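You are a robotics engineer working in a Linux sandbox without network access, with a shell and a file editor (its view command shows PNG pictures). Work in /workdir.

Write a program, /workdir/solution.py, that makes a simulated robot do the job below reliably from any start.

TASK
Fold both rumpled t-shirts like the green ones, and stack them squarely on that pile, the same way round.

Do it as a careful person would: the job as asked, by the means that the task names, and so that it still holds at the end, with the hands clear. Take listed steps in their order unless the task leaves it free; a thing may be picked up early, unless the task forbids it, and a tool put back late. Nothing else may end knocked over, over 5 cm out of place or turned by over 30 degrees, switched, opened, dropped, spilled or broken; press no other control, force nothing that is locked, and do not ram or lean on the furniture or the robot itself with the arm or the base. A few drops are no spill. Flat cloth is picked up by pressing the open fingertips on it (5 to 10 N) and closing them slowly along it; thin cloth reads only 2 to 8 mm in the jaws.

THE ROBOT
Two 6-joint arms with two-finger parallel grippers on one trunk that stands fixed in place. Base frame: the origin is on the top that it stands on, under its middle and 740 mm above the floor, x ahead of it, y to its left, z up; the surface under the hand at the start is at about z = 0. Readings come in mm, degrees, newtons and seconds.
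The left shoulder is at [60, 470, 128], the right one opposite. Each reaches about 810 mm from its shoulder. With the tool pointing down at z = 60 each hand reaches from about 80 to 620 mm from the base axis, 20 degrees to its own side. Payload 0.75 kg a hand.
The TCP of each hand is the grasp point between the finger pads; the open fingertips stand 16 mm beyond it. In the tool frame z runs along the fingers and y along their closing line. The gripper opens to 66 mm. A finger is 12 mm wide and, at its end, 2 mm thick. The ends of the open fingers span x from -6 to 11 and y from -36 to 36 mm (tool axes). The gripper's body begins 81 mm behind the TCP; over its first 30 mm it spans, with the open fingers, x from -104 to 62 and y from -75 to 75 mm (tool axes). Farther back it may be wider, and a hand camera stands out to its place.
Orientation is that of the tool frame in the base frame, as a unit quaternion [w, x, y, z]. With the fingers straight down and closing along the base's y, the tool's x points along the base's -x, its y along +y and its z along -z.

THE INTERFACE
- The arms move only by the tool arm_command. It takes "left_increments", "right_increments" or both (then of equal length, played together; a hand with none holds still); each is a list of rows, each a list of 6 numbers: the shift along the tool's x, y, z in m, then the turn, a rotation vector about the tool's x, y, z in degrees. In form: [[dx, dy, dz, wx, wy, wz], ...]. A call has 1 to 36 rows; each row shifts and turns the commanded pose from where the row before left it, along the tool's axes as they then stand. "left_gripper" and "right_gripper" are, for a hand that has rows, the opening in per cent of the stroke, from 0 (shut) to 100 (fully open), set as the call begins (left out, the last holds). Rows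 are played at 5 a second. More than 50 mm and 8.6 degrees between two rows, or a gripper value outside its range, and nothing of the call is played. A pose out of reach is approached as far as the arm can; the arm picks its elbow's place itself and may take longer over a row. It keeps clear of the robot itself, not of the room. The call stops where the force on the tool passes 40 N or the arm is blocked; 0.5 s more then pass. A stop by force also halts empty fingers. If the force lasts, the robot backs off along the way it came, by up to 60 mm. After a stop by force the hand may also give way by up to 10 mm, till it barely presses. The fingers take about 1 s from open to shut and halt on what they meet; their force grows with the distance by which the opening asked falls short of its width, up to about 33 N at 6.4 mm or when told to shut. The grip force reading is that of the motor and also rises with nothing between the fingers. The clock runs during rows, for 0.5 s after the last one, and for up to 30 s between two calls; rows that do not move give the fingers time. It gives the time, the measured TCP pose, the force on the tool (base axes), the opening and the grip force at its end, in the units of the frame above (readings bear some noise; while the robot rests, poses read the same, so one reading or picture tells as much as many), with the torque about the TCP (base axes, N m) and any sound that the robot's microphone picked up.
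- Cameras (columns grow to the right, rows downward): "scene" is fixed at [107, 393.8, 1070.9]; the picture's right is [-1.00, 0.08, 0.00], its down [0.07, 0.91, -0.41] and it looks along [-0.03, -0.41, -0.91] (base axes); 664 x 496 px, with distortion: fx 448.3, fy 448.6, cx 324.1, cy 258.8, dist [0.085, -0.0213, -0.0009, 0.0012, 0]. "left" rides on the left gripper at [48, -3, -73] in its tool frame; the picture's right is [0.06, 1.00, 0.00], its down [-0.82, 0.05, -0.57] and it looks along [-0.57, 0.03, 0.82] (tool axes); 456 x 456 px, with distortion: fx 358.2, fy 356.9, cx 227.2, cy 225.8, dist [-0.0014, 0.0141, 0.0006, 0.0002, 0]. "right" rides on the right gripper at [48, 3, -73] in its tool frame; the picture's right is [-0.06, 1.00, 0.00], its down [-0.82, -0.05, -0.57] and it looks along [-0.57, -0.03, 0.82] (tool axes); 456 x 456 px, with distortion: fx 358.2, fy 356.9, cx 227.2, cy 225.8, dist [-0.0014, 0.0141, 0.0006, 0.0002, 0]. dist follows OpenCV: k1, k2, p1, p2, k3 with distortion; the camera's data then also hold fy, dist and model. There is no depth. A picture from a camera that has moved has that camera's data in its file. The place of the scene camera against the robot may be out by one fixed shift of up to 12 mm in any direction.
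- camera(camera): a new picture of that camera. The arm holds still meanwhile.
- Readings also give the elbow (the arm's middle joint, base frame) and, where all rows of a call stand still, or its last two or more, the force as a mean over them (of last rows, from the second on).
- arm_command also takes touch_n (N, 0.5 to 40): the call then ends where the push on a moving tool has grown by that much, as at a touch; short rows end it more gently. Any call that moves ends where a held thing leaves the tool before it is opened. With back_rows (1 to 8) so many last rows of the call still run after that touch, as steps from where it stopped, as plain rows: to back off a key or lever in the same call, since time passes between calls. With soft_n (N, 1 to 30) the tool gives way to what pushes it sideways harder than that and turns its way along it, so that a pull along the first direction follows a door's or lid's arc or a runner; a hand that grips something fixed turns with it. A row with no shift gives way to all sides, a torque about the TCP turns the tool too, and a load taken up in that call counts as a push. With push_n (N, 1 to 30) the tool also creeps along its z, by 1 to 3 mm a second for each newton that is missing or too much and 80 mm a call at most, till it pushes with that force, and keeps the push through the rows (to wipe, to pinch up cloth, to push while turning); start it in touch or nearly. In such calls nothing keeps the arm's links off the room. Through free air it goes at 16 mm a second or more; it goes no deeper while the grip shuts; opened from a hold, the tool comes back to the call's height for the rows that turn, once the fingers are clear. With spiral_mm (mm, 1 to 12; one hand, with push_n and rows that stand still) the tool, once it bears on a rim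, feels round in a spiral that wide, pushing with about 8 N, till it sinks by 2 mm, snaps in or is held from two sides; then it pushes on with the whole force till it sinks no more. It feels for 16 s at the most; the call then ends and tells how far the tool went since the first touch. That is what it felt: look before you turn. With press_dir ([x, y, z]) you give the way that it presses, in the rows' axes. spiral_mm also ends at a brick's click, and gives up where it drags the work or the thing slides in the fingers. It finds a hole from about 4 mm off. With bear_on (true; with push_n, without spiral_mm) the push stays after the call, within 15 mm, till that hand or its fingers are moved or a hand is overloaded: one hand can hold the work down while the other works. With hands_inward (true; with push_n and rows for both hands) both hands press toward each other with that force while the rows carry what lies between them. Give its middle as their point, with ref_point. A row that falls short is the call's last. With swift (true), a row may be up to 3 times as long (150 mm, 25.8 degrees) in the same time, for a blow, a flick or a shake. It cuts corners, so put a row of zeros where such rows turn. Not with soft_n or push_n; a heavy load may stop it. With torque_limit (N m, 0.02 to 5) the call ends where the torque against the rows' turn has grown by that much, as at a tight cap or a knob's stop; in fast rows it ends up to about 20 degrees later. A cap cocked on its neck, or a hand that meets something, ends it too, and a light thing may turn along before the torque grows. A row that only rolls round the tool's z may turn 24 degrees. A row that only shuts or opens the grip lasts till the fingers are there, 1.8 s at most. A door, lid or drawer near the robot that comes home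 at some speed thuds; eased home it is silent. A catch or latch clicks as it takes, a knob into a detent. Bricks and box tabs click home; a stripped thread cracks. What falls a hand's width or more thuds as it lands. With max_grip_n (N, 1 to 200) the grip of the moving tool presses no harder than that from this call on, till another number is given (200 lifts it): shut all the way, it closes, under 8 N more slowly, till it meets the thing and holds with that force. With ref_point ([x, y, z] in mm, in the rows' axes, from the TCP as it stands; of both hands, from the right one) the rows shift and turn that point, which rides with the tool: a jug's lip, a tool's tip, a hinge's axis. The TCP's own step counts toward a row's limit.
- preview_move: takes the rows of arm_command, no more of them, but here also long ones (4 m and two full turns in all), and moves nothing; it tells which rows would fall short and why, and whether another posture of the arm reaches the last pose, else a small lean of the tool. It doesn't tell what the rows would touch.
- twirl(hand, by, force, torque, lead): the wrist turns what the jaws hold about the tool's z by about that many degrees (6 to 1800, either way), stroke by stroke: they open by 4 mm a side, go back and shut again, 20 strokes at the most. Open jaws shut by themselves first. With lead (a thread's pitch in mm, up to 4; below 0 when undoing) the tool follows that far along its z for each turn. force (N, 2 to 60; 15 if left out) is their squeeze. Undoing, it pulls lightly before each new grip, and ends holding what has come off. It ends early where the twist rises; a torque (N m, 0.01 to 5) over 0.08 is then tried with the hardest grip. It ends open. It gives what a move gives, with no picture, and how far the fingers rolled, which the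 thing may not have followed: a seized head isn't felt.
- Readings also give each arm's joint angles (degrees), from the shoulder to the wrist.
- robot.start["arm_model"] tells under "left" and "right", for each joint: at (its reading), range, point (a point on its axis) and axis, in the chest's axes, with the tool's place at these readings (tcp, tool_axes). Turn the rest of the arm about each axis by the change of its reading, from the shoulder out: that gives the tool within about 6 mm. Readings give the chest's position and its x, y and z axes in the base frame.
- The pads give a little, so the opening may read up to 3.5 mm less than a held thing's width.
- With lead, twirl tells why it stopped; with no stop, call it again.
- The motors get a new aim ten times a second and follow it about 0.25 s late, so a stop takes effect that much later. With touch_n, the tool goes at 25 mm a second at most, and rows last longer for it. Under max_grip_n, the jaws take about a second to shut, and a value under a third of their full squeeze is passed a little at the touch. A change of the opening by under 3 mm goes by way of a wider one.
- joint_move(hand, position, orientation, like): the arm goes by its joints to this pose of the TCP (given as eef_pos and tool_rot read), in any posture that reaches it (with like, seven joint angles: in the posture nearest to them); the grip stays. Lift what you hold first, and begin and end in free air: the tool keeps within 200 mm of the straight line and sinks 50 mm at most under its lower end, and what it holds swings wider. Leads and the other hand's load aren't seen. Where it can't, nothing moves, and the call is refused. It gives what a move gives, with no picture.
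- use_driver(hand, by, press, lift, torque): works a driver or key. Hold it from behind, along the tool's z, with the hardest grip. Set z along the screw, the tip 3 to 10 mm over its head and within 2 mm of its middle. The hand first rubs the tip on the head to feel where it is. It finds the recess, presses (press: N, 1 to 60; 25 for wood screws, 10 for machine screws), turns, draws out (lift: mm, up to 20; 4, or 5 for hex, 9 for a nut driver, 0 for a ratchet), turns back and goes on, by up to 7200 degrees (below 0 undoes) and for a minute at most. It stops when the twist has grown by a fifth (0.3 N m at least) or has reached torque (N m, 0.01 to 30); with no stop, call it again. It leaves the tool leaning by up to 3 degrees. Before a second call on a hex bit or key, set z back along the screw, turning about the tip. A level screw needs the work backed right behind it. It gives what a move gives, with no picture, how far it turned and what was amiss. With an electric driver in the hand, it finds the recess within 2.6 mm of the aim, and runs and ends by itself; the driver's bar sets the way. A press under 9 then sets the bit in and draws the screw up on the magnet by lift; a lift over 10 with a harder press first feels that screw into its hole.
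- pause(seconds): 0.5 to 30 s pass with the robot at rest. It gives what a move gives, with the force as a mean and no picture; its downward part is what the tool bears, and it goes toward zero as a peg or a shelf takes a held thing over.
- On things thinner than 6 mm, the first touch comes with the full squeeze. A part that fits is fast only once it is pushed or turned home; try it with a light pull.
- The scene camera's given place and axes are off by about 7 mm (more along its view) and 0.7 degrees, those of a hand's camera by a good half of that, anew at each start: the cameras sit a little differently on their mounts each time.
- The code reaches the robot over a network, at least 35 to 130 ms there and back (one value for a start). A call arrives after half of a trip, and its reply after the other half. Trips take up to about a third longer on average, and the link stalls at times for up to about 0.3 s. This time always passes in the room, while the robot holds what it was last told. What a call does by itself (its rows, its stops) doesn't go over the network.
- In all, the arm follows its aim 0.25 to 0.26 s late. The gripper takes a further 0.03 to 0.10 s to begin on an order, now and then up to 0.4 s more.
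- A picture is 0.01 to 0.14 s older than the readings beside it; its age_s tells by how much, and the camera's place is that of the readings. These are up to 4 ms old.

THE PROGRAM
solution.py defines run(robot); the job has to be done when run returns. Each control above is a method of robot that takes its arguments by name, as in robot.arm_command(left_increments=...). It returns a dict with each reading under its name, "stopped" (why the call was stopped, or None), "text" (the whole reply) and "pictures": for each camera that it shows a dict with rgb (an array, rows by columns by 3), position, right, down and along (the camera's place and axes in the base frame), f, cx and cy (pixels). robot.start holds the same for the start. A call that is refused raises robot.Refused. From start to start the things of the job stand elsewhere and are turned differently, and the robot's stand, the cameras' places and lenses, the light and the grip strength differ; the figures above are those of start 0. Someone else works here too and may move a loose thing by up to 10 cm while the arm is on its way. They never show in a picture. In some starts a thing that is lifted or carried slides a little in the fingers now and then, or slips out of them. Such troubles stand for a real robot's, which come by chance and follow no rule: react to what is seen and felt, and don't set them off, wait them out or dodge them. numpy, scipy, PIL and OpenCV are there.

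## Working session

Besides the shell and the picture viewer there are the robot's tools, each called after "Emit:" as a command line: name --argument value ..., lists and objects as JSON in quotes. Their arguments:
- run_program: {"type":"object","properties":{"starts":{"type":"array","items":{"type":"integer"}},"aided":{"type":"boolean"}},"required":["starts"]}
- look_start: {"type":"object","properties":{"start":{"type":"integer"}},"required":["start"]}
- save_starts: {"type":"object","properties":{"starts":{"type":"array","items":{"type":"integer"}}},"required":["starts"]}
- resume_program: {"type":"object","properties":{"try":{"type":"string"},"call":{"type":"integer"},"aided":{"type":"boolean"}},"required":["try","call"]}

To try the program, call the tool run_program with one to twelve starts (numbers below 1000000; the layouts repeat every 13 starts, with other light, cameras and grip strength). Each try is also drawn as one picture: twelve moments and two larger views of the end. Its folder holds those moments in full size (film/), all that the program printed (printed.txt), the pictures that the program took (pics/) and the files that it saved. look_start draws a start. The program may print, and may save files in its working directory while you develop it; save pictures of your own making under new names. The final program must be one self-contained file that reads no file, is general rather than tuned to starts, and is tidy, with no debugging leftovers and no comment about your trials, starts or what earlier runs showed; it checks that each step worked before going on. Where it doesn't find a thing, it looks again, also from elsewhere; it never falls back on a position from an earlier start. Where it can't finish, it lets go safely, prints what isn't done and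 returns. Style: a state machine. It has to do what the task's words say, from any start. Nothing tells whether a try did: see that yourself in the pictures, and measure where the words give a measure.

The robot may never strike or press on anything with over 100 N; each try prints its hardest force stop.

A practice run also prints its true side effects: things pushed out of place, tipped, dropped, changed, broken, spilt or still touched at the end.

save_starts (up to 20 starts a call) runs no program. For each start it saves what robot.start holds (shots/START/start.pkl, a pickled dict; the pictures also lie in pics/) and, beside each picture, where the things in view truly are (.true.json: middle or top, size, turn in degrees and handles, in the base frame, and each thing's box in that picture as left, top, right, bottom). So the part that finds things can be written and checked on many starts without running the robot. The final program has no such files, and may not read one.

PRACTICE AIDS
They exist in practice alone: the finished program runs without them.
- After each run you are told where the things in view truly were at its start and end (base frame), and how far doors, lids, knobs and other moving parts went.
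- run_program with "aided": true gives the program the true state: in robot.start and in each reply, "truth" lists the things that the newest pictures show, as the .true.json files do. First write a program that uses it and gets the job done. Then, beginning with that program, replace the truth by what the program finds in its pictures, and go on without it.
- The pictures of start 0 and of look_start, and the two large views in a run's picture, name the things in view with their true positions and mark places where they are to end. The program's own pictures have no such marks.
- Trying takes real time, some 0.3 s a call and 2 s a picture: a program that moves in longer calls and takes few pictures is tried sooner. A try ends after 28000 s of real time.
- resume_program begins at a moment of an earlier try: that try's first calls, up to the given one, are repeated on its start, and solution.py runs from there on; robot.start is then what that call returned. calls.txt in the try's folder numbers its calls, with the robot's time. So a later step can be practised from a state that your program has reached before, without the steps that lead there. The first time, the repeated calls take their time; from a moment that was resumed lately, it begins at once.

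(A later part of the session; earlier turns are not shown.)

View /workdir/pics/m1.png

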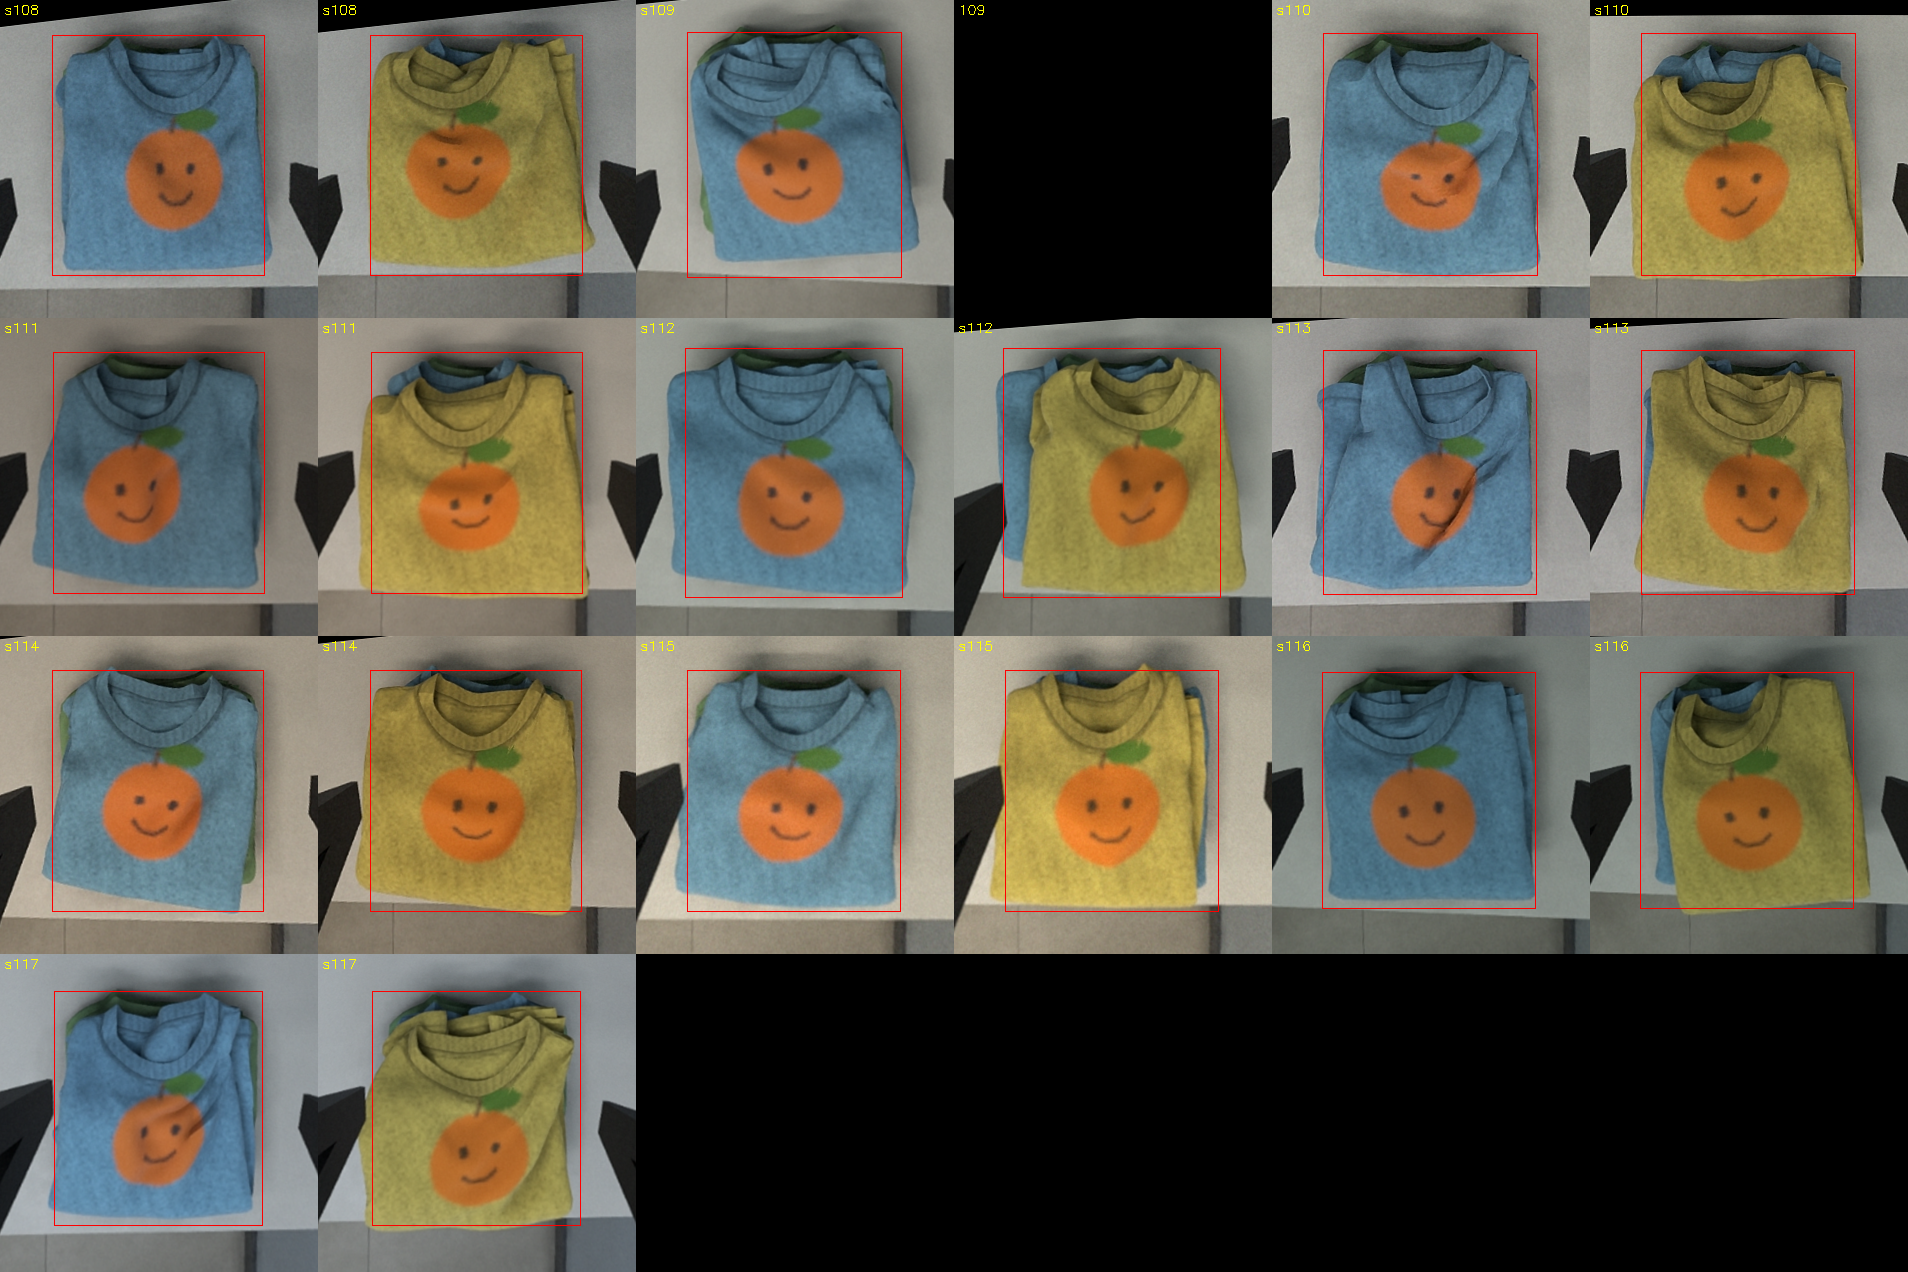

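View /workdir/pics/m2.png

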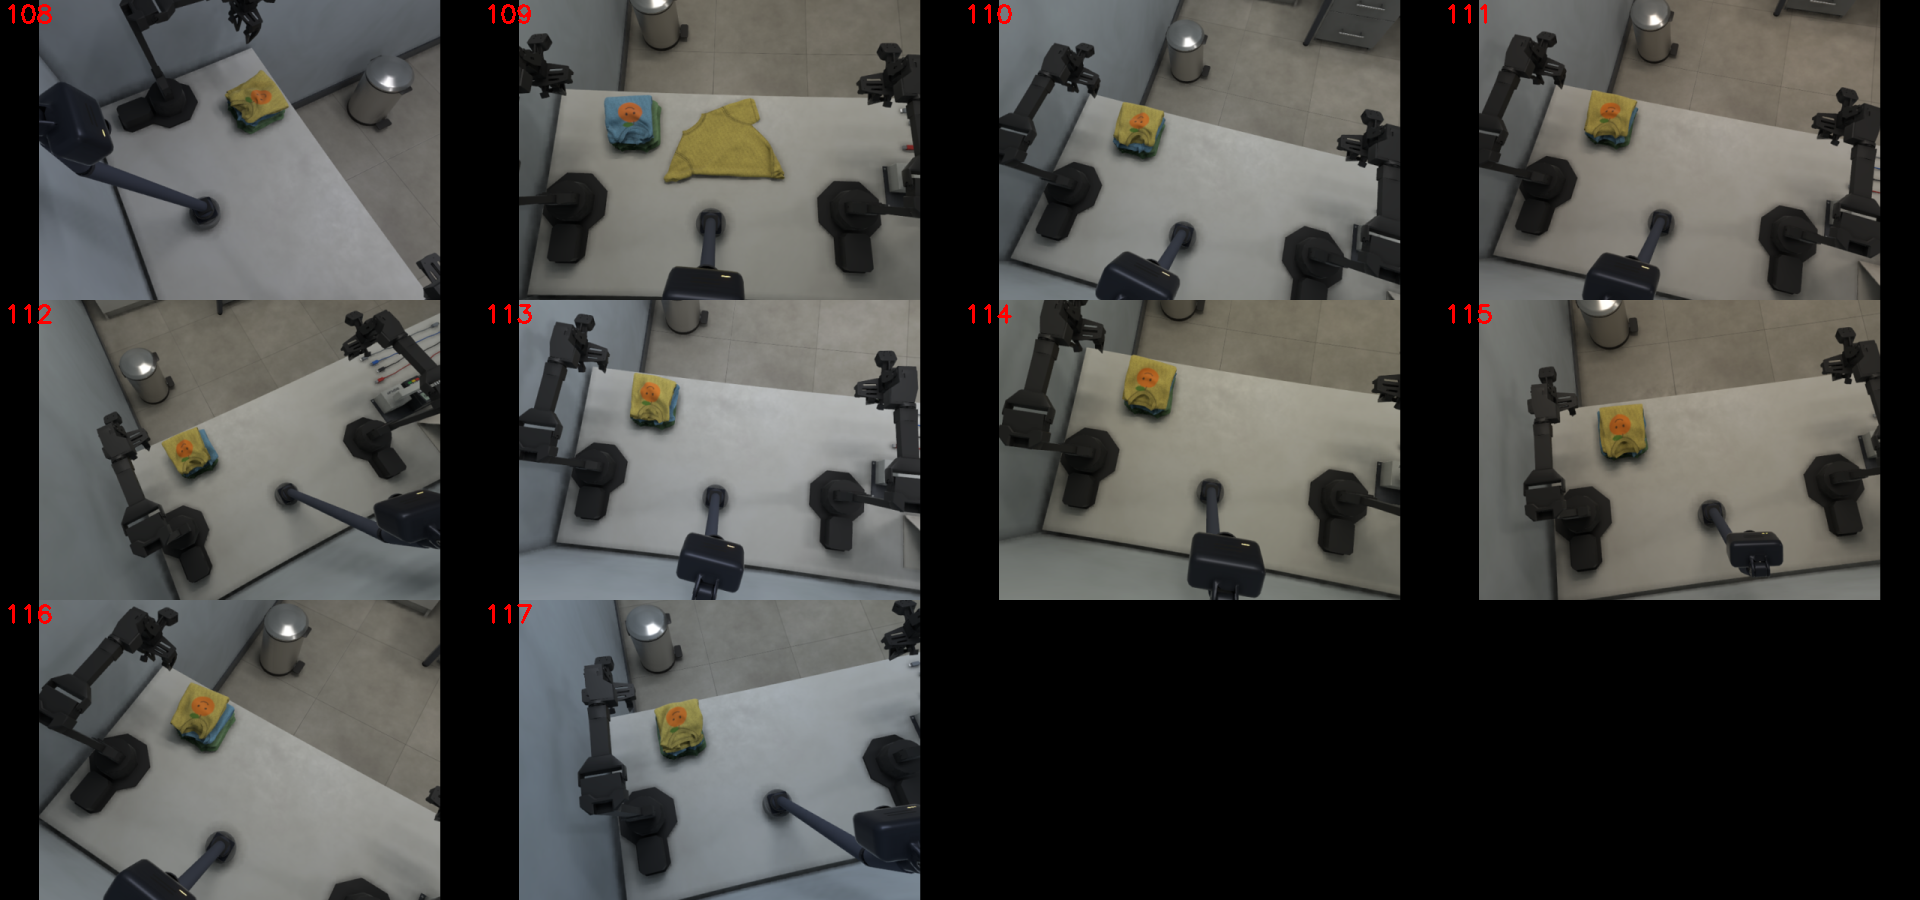

